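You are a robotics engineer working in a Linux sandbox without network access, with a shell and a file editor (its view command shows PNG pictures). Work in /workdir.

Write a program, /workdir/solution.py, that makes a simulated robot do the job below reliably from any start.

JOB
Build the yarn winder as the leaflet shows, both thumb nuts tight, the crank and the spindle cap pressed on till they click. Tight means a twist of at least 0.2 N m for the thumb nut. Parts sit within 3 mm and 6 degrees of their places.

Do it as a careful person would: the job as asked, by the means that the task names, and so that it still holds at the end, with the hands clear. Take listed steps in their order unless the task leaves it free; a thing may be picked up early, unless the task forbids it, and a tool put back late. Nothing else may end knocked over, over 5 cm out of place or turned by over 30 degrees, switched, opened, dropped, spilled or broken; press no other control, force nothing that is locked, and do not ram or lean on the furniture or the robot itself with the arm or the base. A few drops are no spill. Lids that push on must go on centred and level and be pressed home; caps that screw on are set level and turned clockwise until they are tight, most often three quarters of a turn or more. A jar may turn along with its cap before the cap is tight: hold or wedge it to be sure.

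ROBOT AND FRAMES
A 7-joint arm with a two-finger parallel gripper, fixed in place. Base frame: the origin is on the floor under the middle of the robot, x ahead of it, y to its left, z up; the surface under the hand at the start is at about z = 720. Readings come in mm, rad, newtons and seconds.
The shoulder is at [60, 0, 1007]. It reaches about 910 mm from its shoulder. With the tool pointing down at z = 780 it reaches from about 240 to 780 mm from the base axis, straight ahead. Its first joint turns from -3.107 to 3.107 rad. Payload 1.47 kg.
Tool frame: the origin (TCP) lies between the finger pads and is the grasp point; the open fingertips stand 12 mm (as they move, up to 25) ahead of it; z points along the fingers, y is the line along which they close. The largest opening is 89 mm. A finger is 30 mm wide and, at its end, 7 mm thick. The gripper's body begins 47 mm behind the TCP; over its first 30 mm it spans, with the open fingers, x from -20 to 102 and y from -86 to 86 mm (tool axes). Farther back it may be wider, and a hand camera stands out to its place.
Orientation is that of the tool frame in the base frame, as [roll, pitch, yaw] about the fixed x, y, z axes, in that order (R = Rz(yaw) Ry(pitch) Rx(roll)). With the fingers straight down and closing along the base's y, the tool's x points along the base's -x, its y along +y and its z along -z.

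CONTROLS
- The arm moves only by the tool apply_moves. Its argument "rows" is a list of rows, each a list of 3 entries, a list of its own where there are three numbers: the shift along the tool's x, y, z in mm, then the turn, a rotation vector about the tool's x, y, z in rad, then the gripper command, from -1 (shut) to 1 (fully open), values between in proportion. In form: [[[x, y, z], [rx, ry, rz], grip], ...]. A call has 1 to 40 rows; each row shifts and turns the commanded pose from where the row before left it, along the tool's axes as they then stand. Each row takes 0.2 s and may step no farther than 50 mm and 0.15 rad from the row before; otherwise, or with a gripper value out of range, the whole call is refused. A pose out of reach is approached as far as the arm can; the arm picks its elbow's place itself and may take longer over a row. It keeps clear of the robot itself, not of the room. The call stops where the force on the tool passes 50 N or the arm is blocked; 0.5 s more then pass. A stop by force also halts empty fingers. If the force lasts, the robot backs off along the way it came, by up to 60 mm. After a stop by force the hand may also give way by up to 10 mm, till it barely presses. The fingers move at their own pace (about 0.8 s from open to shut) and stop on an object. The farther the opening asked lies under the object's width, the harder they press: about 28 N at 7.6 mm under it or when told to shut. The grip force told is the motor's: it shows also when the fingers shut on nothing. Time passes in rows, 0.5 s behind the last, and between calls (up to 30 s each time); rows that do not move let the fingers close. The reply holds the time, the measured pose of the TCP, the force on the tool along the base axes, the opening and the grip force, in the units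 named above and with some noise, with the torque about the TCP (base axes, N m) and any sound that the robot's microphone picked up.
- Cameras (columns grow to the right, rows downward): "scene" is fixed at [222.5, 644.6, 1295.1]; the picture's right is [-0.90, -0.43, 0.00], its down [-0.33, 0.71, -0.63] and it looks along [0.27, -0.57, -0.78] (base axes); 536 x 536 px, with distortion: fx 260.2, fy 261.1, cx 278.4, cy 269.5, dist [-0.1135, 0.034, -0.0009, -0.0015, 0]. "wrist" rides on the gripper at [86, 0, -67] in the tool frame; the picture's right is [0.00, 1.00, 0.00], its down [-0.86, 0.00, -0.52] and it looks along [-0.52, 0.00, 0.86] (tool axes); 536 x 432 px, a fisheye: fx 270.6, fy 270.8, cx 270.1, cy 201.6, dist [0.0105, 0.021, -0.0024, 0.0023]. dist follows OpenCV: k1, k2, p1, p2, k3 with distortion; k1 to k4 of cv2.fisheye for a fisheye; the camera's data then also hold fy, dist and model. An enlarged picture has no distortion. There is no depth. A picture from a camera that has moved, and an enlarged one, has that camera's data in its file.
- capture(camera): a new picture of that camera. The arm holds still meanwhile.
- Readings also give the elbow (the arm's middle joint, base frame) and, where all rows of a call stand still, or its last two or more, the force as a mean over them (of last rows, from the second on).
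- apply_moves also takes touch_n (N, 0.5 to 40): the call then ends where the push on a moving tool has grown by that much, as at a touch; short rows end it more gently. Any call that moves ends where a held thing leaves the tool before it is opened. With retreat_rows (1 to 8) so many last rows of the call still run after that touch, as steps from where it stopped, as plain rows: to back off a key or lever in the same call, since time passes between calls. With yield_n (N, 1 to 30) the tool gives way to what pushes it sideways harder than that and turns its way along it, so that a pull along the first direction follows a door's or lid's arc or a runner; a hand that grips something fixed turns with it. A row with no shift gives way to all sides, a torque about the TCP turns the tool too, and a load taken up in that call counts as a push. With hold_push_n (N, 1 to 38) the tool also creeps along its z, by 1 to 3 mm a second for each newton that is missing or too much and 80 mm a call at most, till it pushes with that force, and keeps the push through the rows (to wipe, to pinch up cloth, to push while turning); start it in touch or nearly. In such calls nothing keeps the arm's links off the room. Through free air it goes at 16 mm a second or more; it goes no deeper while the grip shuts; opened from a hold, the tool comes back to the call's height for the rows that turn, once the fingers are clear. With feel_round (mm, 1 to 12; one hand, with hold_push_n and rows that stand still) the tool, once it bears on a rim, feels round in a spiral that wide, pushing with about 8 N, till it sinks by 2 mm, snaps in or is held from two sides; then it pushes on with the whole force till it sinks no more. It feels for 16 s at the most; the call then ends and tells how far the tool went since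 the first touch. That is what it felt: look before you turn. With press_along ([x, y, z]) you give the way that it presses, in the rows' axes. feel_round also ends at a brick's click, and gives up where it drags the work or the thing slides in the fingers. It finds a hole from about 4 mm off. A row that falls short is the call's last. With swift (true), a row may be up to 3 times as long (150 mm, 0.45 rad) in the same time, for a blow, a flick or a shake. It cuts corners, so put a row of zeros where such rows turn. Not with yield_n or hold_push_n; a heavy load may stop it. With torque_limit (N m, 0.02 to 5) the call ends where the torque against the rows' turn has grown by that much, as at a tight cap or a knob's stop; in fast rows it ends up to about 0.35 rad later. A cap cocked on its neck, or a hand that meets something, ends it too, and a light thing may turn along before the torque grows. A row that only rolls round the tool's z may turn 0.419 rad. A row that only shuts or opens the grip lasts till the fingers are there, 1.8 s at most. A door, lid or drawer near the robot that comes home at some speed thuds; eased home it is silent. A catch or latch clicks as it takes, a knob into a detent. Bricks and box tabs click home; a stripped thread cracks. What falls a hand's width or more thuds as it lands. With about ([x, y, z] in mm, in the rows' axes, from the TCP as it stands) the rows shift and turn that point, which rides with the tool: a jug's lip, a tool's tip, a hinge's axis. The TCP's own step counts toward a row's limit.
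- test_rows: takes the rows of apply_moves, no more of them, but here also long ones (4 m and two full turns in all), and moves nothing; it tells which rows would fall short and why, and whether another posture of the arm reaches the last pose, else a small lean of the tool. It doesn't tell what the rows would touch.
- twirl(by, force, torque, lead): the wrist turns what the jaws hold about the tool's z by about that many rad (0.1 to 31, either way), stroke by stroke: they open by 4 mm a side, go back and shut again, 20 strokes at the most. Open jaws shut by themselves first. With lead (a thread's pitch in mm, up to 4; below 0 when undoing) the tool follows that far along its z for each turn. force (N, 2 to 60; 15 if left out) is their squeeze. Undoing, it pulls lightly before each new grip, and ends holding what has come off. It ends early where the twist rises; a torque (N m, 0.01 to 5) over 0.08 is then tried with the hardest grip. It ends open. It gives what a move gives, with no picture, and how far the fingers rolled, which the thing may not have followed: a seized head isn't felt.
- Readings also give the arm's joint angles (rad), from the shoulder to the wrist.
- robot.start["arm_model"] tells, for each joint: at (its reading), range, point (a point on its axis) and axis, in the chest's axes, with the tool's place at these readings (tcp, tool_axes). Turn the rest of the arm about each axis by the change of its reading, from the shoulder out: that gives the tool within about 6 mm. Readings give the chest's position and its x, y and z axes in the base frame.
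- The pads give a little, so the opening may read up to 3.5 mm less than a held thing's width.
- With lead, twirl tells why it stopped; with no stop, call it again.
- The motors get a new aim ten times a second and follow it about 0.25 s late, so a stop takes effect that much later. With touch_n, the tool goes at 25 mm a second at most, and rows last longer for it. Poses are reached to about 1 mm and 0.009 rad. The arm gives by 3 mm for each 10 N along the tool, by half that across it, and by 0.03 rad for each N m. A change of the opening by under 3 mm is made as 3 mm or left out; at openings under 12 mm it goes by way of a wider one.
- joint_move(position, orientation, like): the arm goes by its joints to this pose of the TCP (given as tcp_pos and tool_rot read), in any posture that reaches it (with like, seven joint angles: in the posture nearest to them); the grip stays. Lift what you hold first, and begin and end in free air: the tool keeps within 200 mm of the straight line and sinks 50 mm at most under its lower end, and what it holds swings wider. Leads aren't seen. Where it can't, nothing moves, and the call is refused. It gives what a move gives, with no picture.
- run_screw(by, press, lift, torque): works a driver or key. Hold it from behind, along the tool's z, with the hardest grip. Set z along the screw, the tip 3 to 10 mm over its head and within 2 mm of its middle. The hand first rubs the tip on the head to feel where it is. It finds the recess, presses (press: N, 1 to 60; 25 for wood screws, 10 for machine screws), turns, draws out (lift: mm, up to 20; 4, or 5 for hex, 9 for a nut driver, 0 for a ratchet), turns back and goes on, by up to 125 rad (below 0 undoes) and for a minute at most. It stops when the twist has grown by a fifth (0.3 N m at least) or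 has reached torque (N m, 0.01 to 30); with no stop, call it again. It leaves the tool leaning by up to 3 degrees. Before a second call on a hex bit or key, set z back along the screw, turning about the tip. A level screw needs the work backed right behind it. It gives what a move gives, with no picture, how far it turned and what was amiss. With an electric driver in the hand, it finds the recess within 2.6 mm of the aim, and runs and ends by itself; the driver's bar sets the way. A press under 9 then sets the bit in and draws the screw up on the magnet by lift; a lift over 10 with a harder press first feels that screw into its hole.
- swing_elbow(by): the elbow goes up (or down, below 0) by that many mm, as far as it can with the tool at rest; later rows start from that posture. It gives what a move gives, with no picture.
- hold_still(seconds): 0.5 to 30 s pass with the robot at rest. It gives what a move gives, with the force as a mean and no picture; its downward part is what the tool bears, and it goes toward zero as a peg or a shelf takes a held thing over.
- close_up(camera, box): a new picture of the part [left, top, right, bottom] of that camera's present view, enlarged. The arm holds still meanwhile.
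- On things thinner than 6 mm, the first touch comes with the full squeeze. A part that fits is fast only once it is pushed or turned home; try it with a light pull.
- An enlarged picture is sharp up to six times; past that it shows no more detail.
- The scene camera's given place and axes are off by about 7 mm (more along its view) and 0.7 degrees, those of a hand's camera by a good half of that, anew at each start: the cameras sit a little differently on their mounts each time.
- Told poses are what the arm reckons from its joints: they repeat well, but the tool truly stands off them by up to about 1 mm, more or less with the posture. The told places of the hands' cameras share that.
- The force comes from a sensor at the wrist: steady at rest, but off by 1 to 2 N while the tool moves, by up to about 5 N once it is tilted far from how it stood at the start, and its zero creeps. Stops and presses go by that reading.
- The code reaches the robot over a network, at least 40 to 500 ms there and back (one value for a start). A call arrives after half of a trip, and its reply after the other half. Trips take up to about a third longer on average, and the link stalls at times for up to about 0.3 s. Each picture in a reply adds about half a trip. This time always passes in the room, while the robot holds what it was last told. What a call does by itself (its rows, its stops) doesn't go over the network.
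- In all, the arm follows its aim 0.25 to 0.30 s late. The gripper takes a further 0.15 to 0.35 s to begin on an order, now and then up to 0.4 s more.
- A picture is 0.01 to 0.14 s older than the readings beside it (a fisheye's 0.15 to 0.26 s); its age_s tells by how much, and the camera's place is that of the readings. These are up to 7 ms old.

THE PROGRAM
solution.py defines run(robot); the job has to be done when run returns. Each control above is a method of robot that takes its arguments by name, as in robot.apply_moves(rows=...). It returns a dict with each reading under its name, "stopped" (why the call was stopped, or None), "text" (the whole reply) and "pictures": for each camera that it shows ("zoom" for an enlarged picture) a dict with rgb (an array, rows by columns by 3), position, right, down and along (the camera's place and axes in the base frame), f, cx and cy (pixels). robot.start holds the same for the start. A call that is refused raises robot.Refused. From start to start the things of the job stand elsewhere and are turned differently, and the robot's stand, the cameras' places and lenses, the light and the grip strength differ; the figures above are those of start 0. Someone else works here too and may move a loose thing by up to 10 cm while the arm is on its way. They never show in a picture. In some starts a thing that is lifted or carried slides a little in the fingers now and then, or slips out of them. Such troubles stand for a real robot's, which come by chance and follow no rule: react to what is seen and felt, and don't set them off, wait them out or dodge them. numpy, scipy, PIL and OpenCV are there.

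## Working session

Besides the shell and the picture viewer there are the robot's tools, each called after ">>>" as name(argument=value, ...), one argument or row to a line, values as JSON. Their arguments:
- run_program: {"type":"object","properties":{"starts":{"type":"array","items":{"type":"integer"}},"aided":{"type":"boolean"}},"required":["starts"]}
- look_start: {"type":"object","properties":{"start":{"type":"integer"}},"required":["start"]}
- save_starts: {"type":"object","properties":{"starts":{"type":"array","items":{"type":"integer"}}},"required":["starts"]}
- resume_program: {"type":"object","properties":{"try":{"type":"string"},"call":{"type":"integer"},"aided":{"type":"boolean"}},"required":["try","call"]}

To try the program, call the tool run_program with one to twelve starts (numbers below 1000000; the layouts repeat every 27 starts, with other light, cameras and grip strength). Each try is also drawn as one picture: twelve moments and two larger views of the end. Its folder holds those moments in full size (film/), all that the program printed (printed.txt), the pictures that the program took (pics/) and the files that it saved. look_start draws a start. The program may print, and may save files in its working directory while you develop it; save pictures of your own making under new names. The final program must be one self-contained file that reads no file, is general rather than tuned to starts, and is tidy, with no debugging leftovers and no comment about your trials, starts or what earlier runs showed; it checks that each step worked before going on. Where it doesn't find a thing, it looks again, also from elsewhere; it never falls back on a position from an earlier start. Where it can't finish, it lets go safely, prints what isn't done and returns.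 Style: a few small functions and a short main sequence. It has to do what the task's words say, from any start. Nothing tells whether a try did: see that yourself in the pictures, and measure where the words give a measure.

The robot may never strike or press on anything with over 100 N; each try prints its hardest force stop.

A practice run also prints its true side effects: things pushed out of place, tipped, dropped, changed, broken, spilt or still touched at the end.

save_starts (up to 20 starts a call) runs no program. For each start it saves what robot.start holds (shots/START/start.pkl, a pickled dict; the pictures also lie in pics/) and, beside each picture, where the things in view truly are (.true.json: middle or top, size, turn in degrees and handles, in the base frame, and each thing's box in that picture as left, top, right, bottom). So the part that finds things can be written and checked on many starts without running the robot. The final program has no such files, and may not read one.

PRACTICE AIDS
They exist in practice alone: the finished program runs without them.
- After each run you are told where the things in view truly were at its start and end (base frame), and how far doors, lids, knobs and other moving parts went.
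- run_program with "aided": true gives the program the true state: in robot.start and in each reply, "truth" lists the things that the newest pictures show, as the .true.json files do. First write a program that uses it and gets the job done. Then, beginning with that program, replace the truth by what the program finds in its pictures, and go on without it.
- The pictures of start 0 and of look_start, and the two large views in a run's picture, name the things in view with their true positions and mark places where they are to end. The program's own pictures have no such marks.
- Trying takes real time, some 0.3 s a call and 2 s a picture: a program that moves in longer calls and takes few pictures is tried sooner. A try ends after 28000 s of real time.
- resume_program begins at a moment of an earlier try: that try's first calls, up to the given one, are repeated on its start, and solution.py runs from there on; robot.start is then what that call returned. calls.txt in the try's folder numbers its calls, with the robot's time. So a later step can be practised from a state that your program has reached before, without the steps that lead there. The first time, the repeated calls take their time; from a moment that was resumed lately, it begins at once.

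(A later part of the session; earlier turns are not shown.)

```bash
cd /workdir; awk '/screw_on/{c++; if(c>14&&c<112)next} {print}' runs/017_start0/log.txt | sed -n '/PLAN left/,$p' | grep -v "approach\|test\|set_fingers<take" | sed "s/{'mean force[^}]*}//; s/; the commanded.*//" | cut -c1-190 | head -120
```

```text
PLAN left thumb nut ('0.6', 26, '(253.2 495.7 748.8 h75.0 l0.0)', '(364.3 506.6 794.3 h60.0 l0.0)')
  fit36 measure left thumb nut [ 0.09  0.61  4.3  -0.  ] sup 0.67 [253.31 496.35 720.01]
  #144 take<put_on apply 1  t202 (253.1 496.5 778.6 h75.0 l-0.0) F [-0.3, 0.1, 0.6] T [-0.01, -0.05, 0.0] w 41.6   q 
  #145 take<put_on apply 1 {'touch_n': 6} t204 (253.0 496.2 748.5 h75.0 l-0.0) F [-0.3, -0.1, 0.6] T [0.0, -0.04, 0.01] w 41.6   q 
  fit37 measure left thumb nut [-0.03  0.05  5.92 -0.  ] sup 0.77 [253.29 496.4  720.01]
  fit38 measure_held left thumb nut [ 0.14 -0.34 -0.01  0.28  4.17 -0.01] sup 0.84 [363.86 507.05 794.22]
  #153 put_on<fit_on apply 1  t212 (363.8 506.4 822.5 h60.1 l-0.6) F [-0.4, -0.2, 0.1] T [0.02, -0.05, 0.0] w 26.0   q 
  #154 lower<put_on apply 1 {'touch_n': 8} t214 (364.4 506.6 800.8 h60.1 l-0.6) F [-0.4, -0.5, 1.4] T [0.01, -0.1, -0.01] w 26.0 stopped in row 1: the force on the tool changed by as much as
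  #155 screw_on<put_on apply 9 {'hold_push_n': 3, 'torque_limit': 0.25} t217 (364.7 505.7 800.5 h-9.0 l-0.4) F [2.5, 0.1, 3.0] T [-0.14, -0.11, 0.03] w 26.0   q 
  #156 set_fingers<screw_on apply 2  t219 (363.6 506.0 799.7 h-9.0 l-0.4) F [-0.4, 0.2, 0.6] T [-0.03, -0.08, 0.0] w 34.0   q 
  #157 screw_on<put_on apply 9  t222 (364.7 506.9 798.5 h60.1 l-0.4) F [-0.5, 0.0, 0.5] T [0.0, -0.08, 0.0] w 34.0   q 
  #158 set_fingers<screw_on apply 2  t223 (364.5 506.6 799.7 h60.1 l-0.4) F [-1.0, -0.5, 2.7] T [-0.04, -0.02, 0.0] w 25.6   q 
  #159 screw_on<put_on apply 9 {'hold_push_n': 3, 'torque_limit': 0.25} t226 (365.2 505.5 799.4 h-9.2 l-0.3) F [2.3, -0.6, 2.9] T [-0.04, -0.05, 0.02] w 25.6   q 
  #160 set_fingers<screw_on apply 2  t227 (363.8 506.0 798.5 h-8.8 l-0.3) F [-0.4, -0.1, 0.5] T [0.0, -0.07, 0.01] w 33.6   q 
  #161 screw_on<put_on apply 9  t230 (364.4 507.5 798.4 h60.1 l-0.2) F [-0.4, 0.2, 0.5] T [-0.03, -0.07, 0.0] w 33.6   q 
  #162 set_fingers<screw_on apply 2  t231 (364.6 507.3 798.4 h60.1 l-0.2) F [0.3, -0.5, 0.8] T [0.0, -0.06, 0.01] w 24.8   q 
  #163 screw_on<put_on apply 9 {'hold_push_n': 3, 'torque_limit': 0.25} t234 (365.5 505.4 797.9 h-9.1 l-0.2) F [1.9, -1.4, 2.4] T [-0.02, 0.01, 0.03] w 24.8   q 
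  #164 set_fingers<screw_on apply 2  t235 (364.4 506.8 796.6 h-9.1 l-0.2) F [-0.4, 0.2, 0.7] T [-0.03, -0.05, 0.0] w 34.0   q 
  #165 screw_on<put_on apply 9  t238 (364.2 508.6 797.2 h60.2 l-0.0) F [-0.5, 0.0, 0.4] T [0.0, -0.08, -0.01] w 34.0   q 
  #166 set_fingers<screw_on apply 2  t239 (365.3 508.1 797.2 h60.1 l0.0) F [1.7, -1.1, 0.7] T [-0.04, -0.13, -0.01] w 25.6   q 
  #167 screw_on<put_on apply 9 {'hold_push_n': 3, 'torque_limit': 0.25} t242 (366.7 505.2 796.9 h-9.1 l-0.2) F [3.2, -2.6, 3.4] T [-0.07, -0.06, 0.03] w 25.6   q 
  #168 set_fingers<screw_on apply 2  t244 (366.7 505.2 796.9 h-9.0 l-0.3) F [-0.3, -0.1, 0.4] T [0.0, -0.04, -0.01] w 34.4   q 
  #266 set_fingers<screw_on apply 2  t461 (364.4 506.5 791.0 h59.6 l-0.1) F [2.1, -1.0, 1.7] T [-0.11, -0.13, 0.01] w 25.2   q 
  #267 screw_on<put_on apply 9 {'hold_push_n': 3, 'torque_limit': 0.25} t464 (364.8 505.7 791.2 h-8.9 l-0.1) F [3.9, -1.6, 2.3] T [-0.07, -0.07, 0.01] w 25.2   q 
  #268 set_fingers<screw_on apply 2  t466 (361.4 506.1 790.8 h-8.9 l-0.6) F [-1.6, 1.4, 3.2] T [-0.11, -0.07, -0.02] w 34.0   q 
  #269 screw_on<put_on apply 9  t468 (362.3 507.2 790.8 h60.0 l-0.2) F [-1.8, -0.8, 3.5] T [-0.12, -0.14, -0.03] w 34.0   q 
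  #270 set_fingers<screw_on apply 2  t470 (364.5 506.4 791.1 h60.1 l-0.2) F [0.8, -1.6, 4.2] T [-0.12, -0.17, -0.02] w 25.6   q 
  #271 screw_on<put_on apply 9 {'hold_push_n': 3, 'torque_limit': 0.25} t473 (365.1 505.5 791.1 h-8.8 l-0.1) F [3.6, 0.2, 2.7] T [-0.04, -0.14, 0.02] w 25.2   q 
  #272 set_fingers<screw_on apply 2  t475 (365.1 505.4 791.1 h-8.8 l-0.1) F [-0.6, 0.2, 0.3] T [-0.04, -0.09, 0.0] w 34.0   q 
  #273 screw_on<put_on apply 9  t477 (362.7 507.5 790.9 h59.9 l-0.6) F [-0.5, 0.2, 1.4] T [-0.09, -0.1, 0.0] w 34.4   q 
  #274 set_fingers<screw_on apply 2  t479 (364.7 506.6 791.3 h59.7 l-0.6) F [1.9, -1.0, 1.5] T [-0.06, -0.12, -0.02] w 25.6   q 
  #275 screw_on<put_on apply 9 {'hold_push_n': 3, 'torque_limit': 0.25} t482 (365.2 505.6 791.3 h-8.8 l-0.3) F [2.3, -2.7, 3.9] T [-0.09, -0.16, 0.03] w 25.6   q 
  #276 set_fingers<screw_on apply 2  t483 (365.2 505.5 791.3 h-8.8 l-0.3) F [-0.4, 0.4, 0.8] T [-0.06, -0.07, 0.0] w 34.4   q 
  #277 screw_on<put_on apply 9  t486 (362.5 508.1 790.7 h60.3 l-0.5) F [-0.8, -0.4, 3.5] T [-0.05, -0.14, -0.04] w 34.8   q 
  #278 set_fingers<screw_on apply 2  t487 (364.9 507.4 791.0 h59.8 l-0.4) F [1.7, -1.9, 4.2] T [-0.04, -0.15, -0.01] w 25.6   q 
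  #279 screw_on<put_on apply 9 {'hold_push_n': 3, 'torque_limit': 0.25} t491 (365.3 505.6 791.2 h-3.9 l-0.3) F [-1.2, -0.2, 2.1] T [-0.07, -0.07, -0.11] w 25.6 stopped in row 9: the torque g
  #280 set_fingers<let_go apply 2  t492 (365.3 505.6 791.2 h-3.9 l-0.3) F [-0.3, 0.1, 0.5] T [-0.01, -0.05, 0.01] w 41.6   q 
  fit39 measure left thumb nut [-0.    0.02  2.83 -0.  ] sup 0.79 [364.27 506.66 765.49]
  fit40 measure winder crank [-5.46  0.07 -4.79 95.4 ] sup 0.63 [358.33 623.09 732.  ]
PLAN winder crank None
PLAN winder crank None
PLAN winder crank None
  fit41 measure winder crank [-7.12  0.54 -5.61 95.53] sup 0.63 [358.68 623.55 731.99]
PLAN winder crank None
PLAN winder crank None
PLAN winder crank ('13.4', 8, '(382.0 599.1 753.6 h140.5 l44.6)', '(252.0 514.7 753.6 h65.5 l44.6)')
  fit42 measure winder crank [-0.61 -0.44  0.38  5.6 ] sup 0.56 [358.07 623.11 731.99]
  #299 take<move_aside apply 1  t519 (381.7 599.3 792.5 h140.9 l44.5) F [-1.8, 2.6, 0.6] T [-0.32, -0.26, 0.1] w 23.6   q 
  #300 take<move_aside apply 1 {'touch_n': 6} t521 (388.5 601.6 763.2 h140.3 l44.3) F [-1.8, 2.8, 0.8] T [-0.35, -0.26, 0.11] w 23.6  {'the forearm leant on something, up to 29 N': ''} q 
  fit43 measure winder crank [-2.22 -2.64 -0.06 91.83] sup 0.43 [361.58 620.38 732.  ]
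PLAN winder crank None
PLAN winder crank None
PLAN winder crank None
  fit44 measure winder crank [-3.64  0.56 -2.26 97.4 ] sup 0.64 [358.16 623.58 732.  ]
PLAN winder crank None
PLAN winder crank None
PLAN winder crank ('13.4', 8, '(381.5 599.2 753.6 h140.6 l44.6)', '(252.0 514.8 753.6 h65.6 l44.6)')
  fit45 measure winder crank [-0.14 -0.48 -4.07  3.83] sup 0.66 [358.02 623.1  731.99]
  #316 take<move_aside apply 1  t540 (381.3 598.4 790.5 h140.9 l44.4) F [-1.5, 2.7, 0.9] T [-0.34, -0.24, 0.12] w 23.6  {'hardest press of base, trunk or arm so far': '33 N'} q 
  #317 take<move_aside apply 1 {'touch_n': 6} t542 (389.0 601.4 764.1 h140.2 l44.5) F [-1.7, 2.9, 1.1] T [-0.37, -0.28, 0.12] w 23.6  {'the forearm leant on something, up to 36 N': '', 'hard
  fit46 measure winder crank [-1.81 -2.32  0.93 96.1 ] sup 0.45 [361.99 620.69 732.  ]
PLAN winder crank None
PLAN winder crank None
PLAN winder crank ('13.4', 8, '(385.3 596.3 753.6 h140.5 l44.6)', '(252.0 514.7 753.6 h65.5 l44.6)')
  fit47 measure winder crank [-4.07  2.61 -1.98  7.85] sup 0.56 [357.92 623.31 732.  ]
  #329 take<move_aside apply 1  t556 (380.8 598.9 792.8 h140.9 l44.6) F [-1.7, 2.8, 0.9] T [-0.36, -0.26, 0.11] w 23.6  {'hardest press of base, trunk or arm so far': '36 N'} q 
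  #330 take<move_aside apply 1 {'touch_n': 6} t558 (388.3 601.3 762.1 h140.6 l44.5) F [-1.7, 2.7, 0.7] T [-0.33, -0.25, 0.11] w 23.6  {'the forearm leant on something, up to 30 N': '', 'hard
  fit48 measure cone platter [-2.41 -3.35 -4.41 -0.  ] sup 0.65 [467.39 171.66 720.  ]
PLAN cone platter ('9.9', 48, '(470.4 173.4 756.8 h30.0 l-40.0)', '(487.3 386.1 824.8 h-15.0 l-40.0)')
  fit49 measure cone platter [  0.41   0.13 -14.45   0.  ] sup 0.63 [467.8  171.8  719.98]
  #342 take<put_on apply 1  t576 (470.3 173.9 787.1 h29.9 l-40.0) F [-1.2, 0.9, 0.1] T [-0.1, -0.16, 0.13] w 63.6  {'hardest press of base, trunk or arm so far': '36 N'} q 
  #343 take<put_on apply 1 {'touch_n': 6} t578 (470.3 173.9 756.1 h29.8 l-40.0) F [-1.5, 0.9, 0.3] T [-0.09, -0.21, 0.14] w 63.6  {'hardest press of base, trunk or arm so far': '36 N'} q 
  fit50 measure cone platter [ -0.56   0.3  -47.96   0.  ] sup 0.57 [467.24 172.1  719.93]
  fit51 measure_held cone platter [ 0.07 -0.25 -0.49  0.33  4.15 -0.29] sup 0.56 [484.54 387.26 917.3 ]
  #351 put_on<fit_on apply 1  t587 (486.9 385.6 953.5 h-14.9 l-40.3) F [-2.2, 2.2, 0.1] T [-0.27, -0.3, 0.15] w 46.4  {'hardest press of base, trunk or arm so far': '36 N'} q 
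  #352 lower<put_on apply 4 {'touch_n': 8} t589 (487.0 387.1 933.6 h-14.9 l-40.3) F [-2.1, 2.3, -0.7] T [-0.25, -0.21, 0.17] w 46.4 stopped in row 1: the force on the tool changed by as much
  #353 set_fingers<let_go apply 2  t591 (486.6 386.3 934.1 h-14.9 l-39.9) F [-1.9, 2.1, 0.3] T [-0.23, -0.26, 0.15] w 63.6   q 
  fit52 measure cone platter [-0.13 -0.34  1.49  0.  ] sup 0.47 [483.78 386.66 787.99]
  fit53 measure winding cone [-0.34 -1.1  -0.13  0.  ] sup 0.58 [585.45 429.92 720.  ]
PLAN winding cone ('0.0', 34, '(585.5 429.9 792.4 h15.0 l0.0)', '(483.9 387.0 878.4 h45.0 l0.0)')
  fit54 measure winding cone [ 0.08  0.08 -7.83 -0.  ] sup 0.78 [585.54 430.   719.99]
  #368 take<put_on apply 1  t606 (585.9 430.0 847.1 h15.1 l-0.0) F [-0.7, 0.4, 0.5] T [-0.05, -0.11, 0.0] w 49.6  {'hardest press of base, trunk or arm so far': '36 N'} q 
  #369 take<put_on apply 2 {'touch_n': 6} t609 (584.7 430.5 792.1 h15.1 l-0.0) F [-0.8, 0.3, 0.5] T [-0.05, -0.11, 0.0] w 49.6  {'hardest press of base, trunk or arm so far': '36 N'} q 
  fit55 measure winding cone [ -0.29  -0.09 -19.53  -0.  ] sup 0.86 [585.25 429.91 719.97]
  fit56 measure_held winding cone [-0.2  -0.38  0.37 -0.86 -4.35 -0.01] sup 0.83 [483.56 387.45 916.8 ]
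  #377 put_on<fit_on apply 1  t618 (483.6 387.4 989.5 h44.8 l0.1) F [-0.5, 0.5, 0.1] T [-0.07, -0.07, 0.01] w 34.0  {'hardest press of base, trunk or arm so far': '36 N'} q 
  #378 lower<put_on apply 3 {'touch_n': 8} t620 (484.0 388.2 961.5 h44.8 l0.6) F [-0.6, 0.1, 0.3] T [-0.04, -0.09, 0.0] w 34.0 stopped in row 2: the force on the tool changed by as much as w
  #379 set_fingers<let_go apply 2  t622 (484.2 387.1 961.3 h44.8 l0.4) F [-0.7, 0.2, 0.5] T [-0.03, -0.09, 0.01] w 48.8   q 
  fit57 measure winding cone [-0.36 -0.49 -9.39  0.  ] sup 0.72 [483.55 386.51 805.98]
  fit58 measure spindle cap [-2.27  0.89 -1.59 -0.  ] sup 0.28 [691.52 183.91 720.  ]
  fit59 measure spindle cap [-2.2  -0.84 -1.48 -0.  ] sup 0.28 [691.6  184.18 720.  ]
  fit60 measure spindle cap [-0.21 -0.86 -1.54 -0.  ] sup 0.29 [691.59 184.16 720.  ]
  fit61 measure spindle cap [-2.21 -0.84 -1.89  0.  ] sup 0.28 [691.59 184.18 720.  ]
  fit62 measure spindle cap [-2.31 -0.84 -1.63  0.  ] sup 0.28 [691.49 184.18 720.  ]
  fit63 measure tall yarn guide [-0.05 -0.69 -1.88  9.13] sup 0.46 [615.09 106.57 728.  ]
PLAN tall yarn guide ('0.7', 5, '(615.1 106.6 862.6 h102.5 l0.0)', '(575.0 338.3 860.1 h45.0 l0.0)')
  fit64 measure tall yarn guide [-0.59 -0.11  0.93 36.08] sup 0.63 [614.5  106.46 728.  ]
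  #414 take<put_on apply 1  t653 (614.9 106.0 904.4 h104.7 l-0.1) F [-0.7, 0.5, 0.6] T [-0.08, -0.11, 0.01] w 20.0  {'hardest press of base, trunk or arm so far': '36 N'} q 
  #415 take<put_on apply 2 {'touch_n': 6} t655 (614.9 106.1 862.1 h104.7 l-0.1) F [-0.3, 0.2, 0.6] T [-0.03, -0.05, 0.01] w 20.0  {'hardest press of base, trunk or arm so far': '36 N'} q 
  fit65 measure tall yarn guide [ 0.03  0.03 -0.66 17.71] sup 0.64 [614.54 106.49 728.  ]
  fit66 measure_held tall yarn guide [-0.13  0.04  0.87  0.29 -6.63  0.02] sup 0.68 [574.76 337.54 760.03]
  #423 put_on<fit_on apply 1  t664 (576.0 337.4 896.5 h44.1 l0.3) F [-0.5, 0.5, 0.0] T [-0.07, -0.07, 0.0] w 4.4  {'hardest press of base, trunk or arm so far': '36 N'} q 
  #424 lower<put_on apply 1 {'touch_n': 8} t666 (575.3 337.8 860.4 h44.1 l0.2) F [-1.5, -0.3, 4.0] T [-0.16, 0.06, 0.01] w 4.4  {'hardest press of base, trunk or arm so far': '36 N'} q 
  #425 press<put_on apply 10 {'hold_push_n': 15, 'press_along': [-0.004632929380299684, 0.001298128370665459, 0.9999884253470585]} t669 (577.5 339.7 860.1 h44.1 l0.8) F [-2.4, -0.9, 15.1] T 
  #426 set_fingers<let_go apply 2  t671 (577.5 339.7 860.2 h44.1 l0.8) F [-0.6, 0.3, 0.4] T [-0.05, -0.09, 0.0] w 20.0   q 
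  fit67 measure tall yarn guide [ 0.23  0.17 -0.74 13.49] sup 0.56 [575.21 338.51 725.49]
  fit68 measure short yarn guide [ -0.26  -1.64   2.08 -27.23] sup 0.46 [556.2   93.14 728.  ]
PLAN short yarn guide ('0.6', 5, '(556.2 93.1 817.6 h100.4 l0.0)', '(532.6 295.9 815.1 h45.0 l0.0)')
  fit69 measure short yarn guide [-0.3   0.04  3.77 11.34] sup 0.64 [555.9   93.17 728.01]
  #441 take<put_on apply 1  t687 (555.2 93.2 860.0 h100.8 l-0.0) F [-0.4, 0.3, 0.3] T [-0.04, -0.06, 0.0] w 20.0  {'hardest press of base, trunk or arm so far': '36 N'} q 
  #442 take<put_on apply 2 {'touch_n': 6} t690 (556.0 92.6 818.4 h100.8 l-0.0) F [-0.6, 0.7, 0.6] T [-0.1, -0.1, 0.01] w 20.0  {'hardest press of base, trunk or arm so far': '36 N'} q 
  fit70 measure short yarn guide [-0.06 -0.14 -0.54 49.28] sup 0.76 [555.84  93.03 728.01]
  fit71 measure_held short yarn guide [-0.   -0.24  0.15  1.33  5.48 -1.04] sup 0.75 [532.87 296.19 762.26]
  #450 put_on<fit_on apply 1  t698 (532.5 295.2 852.6 h42.0 l0.0) F [-0.5, 0.4, 0.2] T [-0.05, -0.08, -0.01] w 4.4  {'hardest press of base, trunk or arm so far': '36 N'} q 
  #451 lower<put_on apply 1 {'touch_n': 8} t700 (532.8 295.2 830.9 h42.0 l0.0) F [-0.2, 0.4, 0.5] T [-0.02, -0.12, 0.01] w 4.4 stopped in row 1: the force on the tool changed by as much as w
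  #452 press<put_on apply 10 {'hold_push_n': 15, 'press_along': [-0.0, 0.0015926529164868282, 0.9999987317275394]} t703 (533.8 295.8 815.8 h42.1 l0.2) F [-3.5, -0.8, 13.8] T [-0.08, 0.11, 0.
  #453 set_fingers<let_go apply 2  t705 (533.6 295.6 815.8 h42.1 l0.2) F [-0.5, 0.4, 0.3] T [-0.05, -0.08, 0.0] w 20.0   q 
  fit72 measure short yarn guide [  0.09  -0.    -2.78 -10.04] sup 0.55 [532.64 295.91 725.49]
```

View /workdir/runs/017_start0/film.png

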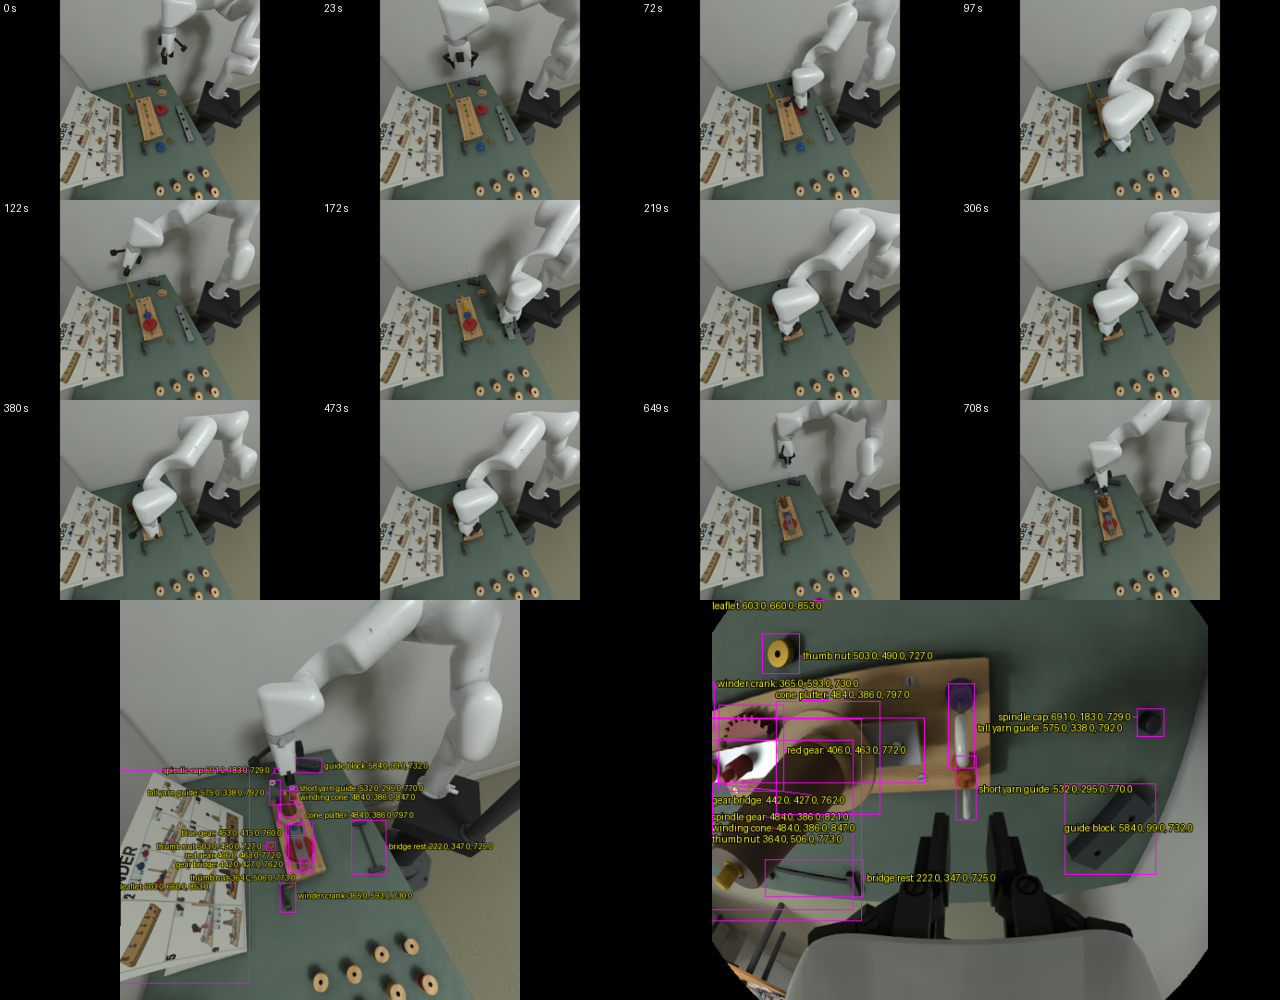

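```bash
cd /workdir; cat build.sh; wc -l src/*; cat src/a_geom.py src/b_parts.py
```

```text
#!/bin/bash
cd /workdir
if [ "$1" = final ]; then cat src/[a-y]_*.py > solution.py; else cat src/[a-y]_*.py z_dev.py > solution.py; fi
python3 -m py_compile solution.py && python3 -m pyflakes solution.py 2>/dev/null; wc -l solution.py
  217 src/a_geom.py
   69 src/b_parts.py
  135 src/c_vision.py
  121 src/d_search.py
  100 src/e_arm.py
  117 src/f_room.py
   66 src/g_plan.py
  172 src/h_bench.py
  159 src/i_job.py
 1156 total
"""Builds the yarn winder of the leaflet.

Lengths are in mm, angles in rad, forces in N; poses are 4 x 4 matrices.
"""
from dataclasses import dataclass
from functools import lru_cache
from itertools import islice, product

import cv2
import numpy as np
from scipy.spatial.transform import Rotation

TABLE = 720.0
SHOULDER = np.array([60.0, 0.0, 1007.0])
OPEN = 88.8
DEG = np.pi / 180
inv = np.linalg.inv
norm = np.linalg.norm


class Trouble(Exception):
    """A step did not go as planned."""


# ---------------------------------------------------------------- poses

def frame(place=(0, 0, 0), axes=np.eye(3)):
    pose = np.eye(4)
    pose[:3, :3], pose[:3, 3] = axes, place
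    return pose


def shift(x=0.0, y=0.0, z=0.0):
    return frame((x, y, z))


def turn(x=0.0, y=0.0, z=0.0):
    return frame(axes=Rotation.from_rotvec((x, y, z)).as_matrix())


def nudge(step):
    """The pose made of a shift and a rotation vector."""
    return frame(step[:3], Rotation.from_rotvec(step[3:6]).as_matrix())


def step_of(pose):
    return np.r_[pose[:3, 3], Rotation.from_matrix(pose[:3, :3]).as_rotvec()]


def carry(pose, points):
    return np.asarray(points) @ pose[:3, :3].T + pose[:3, 3]


def unit(vectors):
    return vectors / (norm(vectors, axis=-1, keepdims=True) + 1e-12)


def wrap(angle, period=2 * np.pi):
    return (angle + period / 2) % period - period / 2


def bearing(place):
    return np.arctan2(place[1] - SHOULDER[1], place[0] - SHOULDER[0])


def yaw(pose):
    return np.arctan2(pose[1, 0], pose[0, 0])


def tool(place, heading, lean=0.0):
    """Fingers down, the camera toward heading; a lean swings the fingers that way."""
    return shift(*place) @ turn(z=heading) @ turn(y=-lean) @ turn(x=np.pi)


def heading_of(pose):
    return np.arctan2(pose[0, 1], -pose[1, 1])


# ---------------------------------------------------------------- shapes
# edges(eye) gives points and tangents of what a camera sees as lines,
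# holds(points) tells what is inside, skin(gap) samples the surface.

def spread(low, high, gap):
    return np.linspace(low, high, int(np.ceil(abs(high - low) / gap)) + 1)


def circle(radius, z, x=0.0, y=0.0, count=32):
    angle = (np.arange(count) + 0.5) * 2 * np.pi / count
    cos, sin = np.cos(angle), np.sin(angle)
    return np.c_[x + radius * cos, y + radius * sin, z + 0 * cos], np.c_[-sin, cos, 0 * cos]


def stroke(start, end, count):
    start, end = np.array(start, float), np.array(end, float)
    share = (np.arange(count)[:, None] + 0.75) / (count + 0.5)
    return start + (end - start) * share, np.tile(unit(end - start), (count, 1))


def joined(lines):
    return tuple(np.vstack(column) for column in zip(*lines))


class Mark:
    """Lines on a surface."""
    colour = None

    def __init__(self, *lines):
        self.points, self.tangents = joined(lines)

    def edges(self, eye):
        return self.points, self.tangents

    def holds(self, points):
        return np.zeros(points.shape[:-1], bool)

    def skin(self, gap):
        return self.points


class Wire(Mark):
    """A round wire along lines."""

    def __init__(self, radius, *lines):
        super().__init__(*lines)
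        self.radius = radius

    def edges(self, eye):
        aside = self.radius * unit(np.cross(self.tangents, eye - self.points))
        return joined([(self.points + side * aside, self.tangents) for side in (-1, 1)])

    def skin(self, gap):
        ways = np.vstack([np.eye(3), -np.eye(3)])
        return (self.points[:, None] + self.radius * ways).reshape(-1, 3)


class Box:
    def __init__(self, xs, ys, zs, colour=None):
        self.low, self.high = np.sort(np.array([xs, ys, zs], float)).T
        self.colour = colour

    def edges(self, eye):
        corners = np.array(list(product(*zip(self.low, self.high))))
        pairs = [(corners[i], corners[i | bit]) for bit in (1, 2, 4) for i in range(8) if not i & bit]
        return joined([stroke(a, b, int(np.clip(norm(b - a) / 4, 3, 30))) for a, b in pairs])

    def holds(self, points):
        return np.all((points > self.low + 0.12) & (points < self.high - 0.12), -1)

    def skin(self, gap):
        axes = [spread(a, b, gap) for a, b in zip(self.low, self.high)]
        points = np.stack(np.meshgrid(*axes), -1).reshape(-1, 3)
        return points[((points == self.low) | (points == self.high)).any(1)]


class Rod:
    """A turned part along z; the profile lists (z, radius) from its foot up."""

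    def __init__(self, profile, colour=None, x=0.0, y=0.0):
        self.profile, self.colour, self.x, self.y = np.array(profile, float), colour, x, y

    def edges(self, eye):
        lines = [circle(radius, z, self.x, self.y) for z, radius in self.profile]
        away = complex(eye[0] - self.x, eye[1] - self.y) + 1e-6
        for (z0, r0), (z1, r1) in zip(self.profile, self.profile[1:]):
            cos = (r0 + (r1 - r0) * (eye[2] - z0) / (z1 - z0)) / abs(away) if z1 - z0 > 2.5 else 1
            for side in (-1, 1) if abs(cos) < 0.9 else ():
                way = np.exp(1j * (np.angle(away) + side * np.arccos(cos)))
                ends = [(self.x + r * way.real, self.y + r * way.imag, z) for z, r in ((z0, r0), (z1, r1))]
                lines.append(stroke(*ends, int(np.clip((z1 - z0) / 3, 5, 20))))
        return joined(lines)

    def holds(self, points):
        radius = np.interp(points[..., 2], *self.profile.T, left=0, right=0)
        within = (points[..., 2] > self.profile[0, 0] + 0.12) & (points[..., 2] < self.profile[-1, 0] - 0.12)
        return within & (np.hypot(points[..., 0] - self.x, points[..., 1] - self.y) < radius - 0.12)

    def skin(self, gap):
        path = np.vstack([[self.profile[0, 0], 0], self.profile, [self.profile[-1, 0], 0]])
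        rings = [ring for a, b in zip(path, path[1:]) for ring in np.linspace(a, b, int(norm(b - a) / gap) + 2)]
        return np.vstack([circle(r, z, self.x, self.y, int(6.3 * r / gap) + 4)[0] for z, r in rings])


def teeth(count):
    """The top outline of a 10 mm thick gear of module 3, with a tooth along x."""
    pitch, lines = 1.5 * count, []
    for k, side in product(range(count), (-1, 1)):
        flank = carry(turn(z=2 * np.pi * k / count), [
            (pitch - 3.5, 2.3 * side, 10), (pitch - 0.3, 2.0 * side, 10),
            (pitch + 0.3, 1.85 * side, 10), (pitch + 2.5, 0.7 * side, 10)])
        lines += [stroke(*flank[:2], 2), stroke(*flank[2:], 2)]
    return Mark(*lines)


@lru_cache(maxsize=None)
def skin(shape, gap):
    return np.vstack([piece.skin(gap) for piece in shape])


# ---------------------------------------------------------------- the hand

def fingertip(width):
    """How far the fingertips stand ahead of the TCP at this opening."""
    return np.sqrt(55 ** 2 - (width / 2 - 8.9) ** 2) - 30


@lru_cache(maxsize=None)
def hand_shape(width, tip):
    half = width / 2
    shape = [Box((-21, 29), (-52, 52), (-75, -47)), Box((-37, 37), (-54, 54), (-181, -75)),
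             Box((-57, -33), (-17, 17), (-121, -82)), Box((72, 111), (-13, 13), (-103, -65)),
             Wire(7, stroke((34, 0, -125), (85, 0, -91), 12)), Rod([(-260, 52), (-181, 52)])]
    for side in (-1, 1):
        knuckle = (0, side * (half + 43), -55 - 0.36 * max(width - 25, 0))
        shape += [Box((-16, 16), (side * half, side * (half + 7)), (tip - 11, tip)),
                  Box((-16, 16), (side * half, side * (half + 13.5)), (tip - 46, tip - 11)),
                  Wire(9, stroke((0, side * (half + 11), tip - 44), knuckle, 10))]
    return tuple(shape)


# ---------------------------------------------------------------- the kit
# Each part stands on z = 0. The base's x runs toward the guides' rings, its y to the back.

X, Y, Z = np.eye(3)
RED_PIN, BLUE_PIN, SPINDLE_PIN, POSTS = -50.0, 16.6, 59.2, (-110.0, 110.0)
BASE = (
    Box((-135, 180), (-56, 56), (0, 22), "tan"),
    *[Rod([(22, 8), (25, 8), (25, 4), (49, 4)], x=x) for x in (RED_PIN, BLUE_PIN, SPINDLE_PIN)],
    *[Rod([(22, 7), (38, 7), (38, 2.9), (54.5, 2.9)], x=x) for x in POSTS],
    *[Rod([(22, 11.8), (22.2, 11.8)], colour, 158, y) for colour, y in (("purple", 30), ("orange", -30))],
    Mark(*[circle(4, 22.8, x, y, 16) for x in (-120, 120) for y in (-42, 42)],
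         *[circle(3.7, 22.2, 158, y, 16) for y in (-30, 30)]))
BRIDGE_REST = tuple(Box((x - 7, x + 7), (-26, 26), (0, 18)) for x in (-85, 85))
GUIDE_BLOCK = (Box((-55, 55), (-25, 25), (0, 24), "black"),)


@dataclass(eq=False)
class Part:
    name: str
    shape: tuple
    seat: np.ndarray        # its pose on the base
    entry: float            # how far over its seat it meets what takes it
    grips: tuple            # (point, line of closing, width)
    turns: int = 24         # it fits in so many turns about its axis
    round: bool = True      # no picture tells its turn


def gear(name, colour, count, hub, pin, grips, *marks):
    root = 1.5 * count - 3.75
    shape = (Rod([(0, root), (10, root)], colour), Rod([(10, 9), *hub], colour), teeth(count), *marks)
    return Part(name, shape, shift(pin, 0, 25), 24, grips, count, False)


def nut(name, post):
    shape = (Rod([(0, 8), (6, 8), (6, 12.8), (13.3, 12.8), (14, 12.1)], "brass"), Mark(circle(3.2, 14)))
    return Part(name, shape, shift(post, 0, 46), 9, (((0, 0, 10), Y, 26),))


def guide(name, colour, height, y):
    points, tangents = circle(7.5, 0, count=24)
    eye = points[:, ::-1] + (0, 0, height - 10), tangents[:, ::-1]
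    shape = (Rod([(0, 3.5), (16, 3.5)]), Rod([(16, 8), (46, 8), (48, 6)], colour),
             Wire(1.75, stroke((0, 0, 48), (0, 0, height - 20), 24)), Wire(2.5, eye))
    return Part(name, shape, shift(158, y, 6), 16, (((0, 0, height - 10), X, 5),), 2, False)


RED = gear("red gear", "red", 28, [(42, 9), (43, 8), (43, 5), (54, 5), (55, 4)], RED_PIN, (((0, 0, 30), Y, 18),))
BLUE = gear("blue gear", "blue", 16, [(29, 9), (30, 8)], BLUE_PIN, (((0, 0, 22), Y, 18),), Mark(circle(4.25, 30)))
SPINDLE = gear("spindle gear", "yellow", 12, [(43.5, 9), (43.5, 5), (143.4, 5), (143.4, 3.5), (153, 3.5)],
               SPINDLE_PIN, (((0, 0, 108), Y, 10), ((0, 0, 75), Y, 10), ((0, 0, 30), Y, 18)))
BRIDGE = Part("gear bridge", (
    Box((-125, 125), (-17, 17), (0, 8), "grey"),
    Mark(*[circle(9.6, 8, x) for x in (RED_PIN, BLUE_PIN, SPINDLE_PIN)], *[circle(3.3, 8, x, 0, 16) for x in POSTS])),
    shift(0, 0, 38), 140, (((-15, 0, 4.5), Y, 34),), 1, False)
NUTS = nut("left thumb nut", POSTS[0]), nut("right thumb nut", POSTS[1])
CRANK = Part("winder crank", (
    Rod([(0, 12), (14, 12)], "black"), Box((-7, 7), (-58, -10), (0, 8), "black"),
    Rod([(8, 5), (12, 8), (36, 8), (40, 5)], "brown", y=-49.5), Mark(circle(5.2, 14))),
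    shift(RED_PIN, 0, 68), 12, (((0, 0, 8), X, 24), ((0, -49.5, 26), Y, 16), ((0, -27, 4), Z, 8)), 1, False)
PLATTER = Part("cone platter", (Rod([(0, 40), (6, 40), (6, 24), (18, 24)], "tan"), Mark(circle(5.3, 18))),
               shift(SPINDLE_PIN, 0, 68.5), 109.5, (((0, 0, 14), Y, 48),))
CONE = Part("winding cone", (Rod([(0, 23.5), (81, 13.5), (82, 12.5)], "brown"), Mark(circle(5.3, 82))),
            shift(SPINDLE_PIN, 0, 86.5), 91.5, (((0, 0, 60), Y, 34),))
CAP = Part("spindle cap", (Rod([(0, 11), (14, 11), (16.5, 7.5), (18, 1)], "black"),),
           shift(SPINDLE_PIN, 0, 168.5), 9.5, (((0, 0, 8), Y, 22),))
GUIDES = guide("tall yarn guide", "purple", 132, 30), guide("short yarn guide", "orange", 87, -30)
STEPS = (RED, BLUE, SPINDLE, BRIDGE, *NUTS, CRANK, PLATTER, CONE, CAP, *GUIDES)
```

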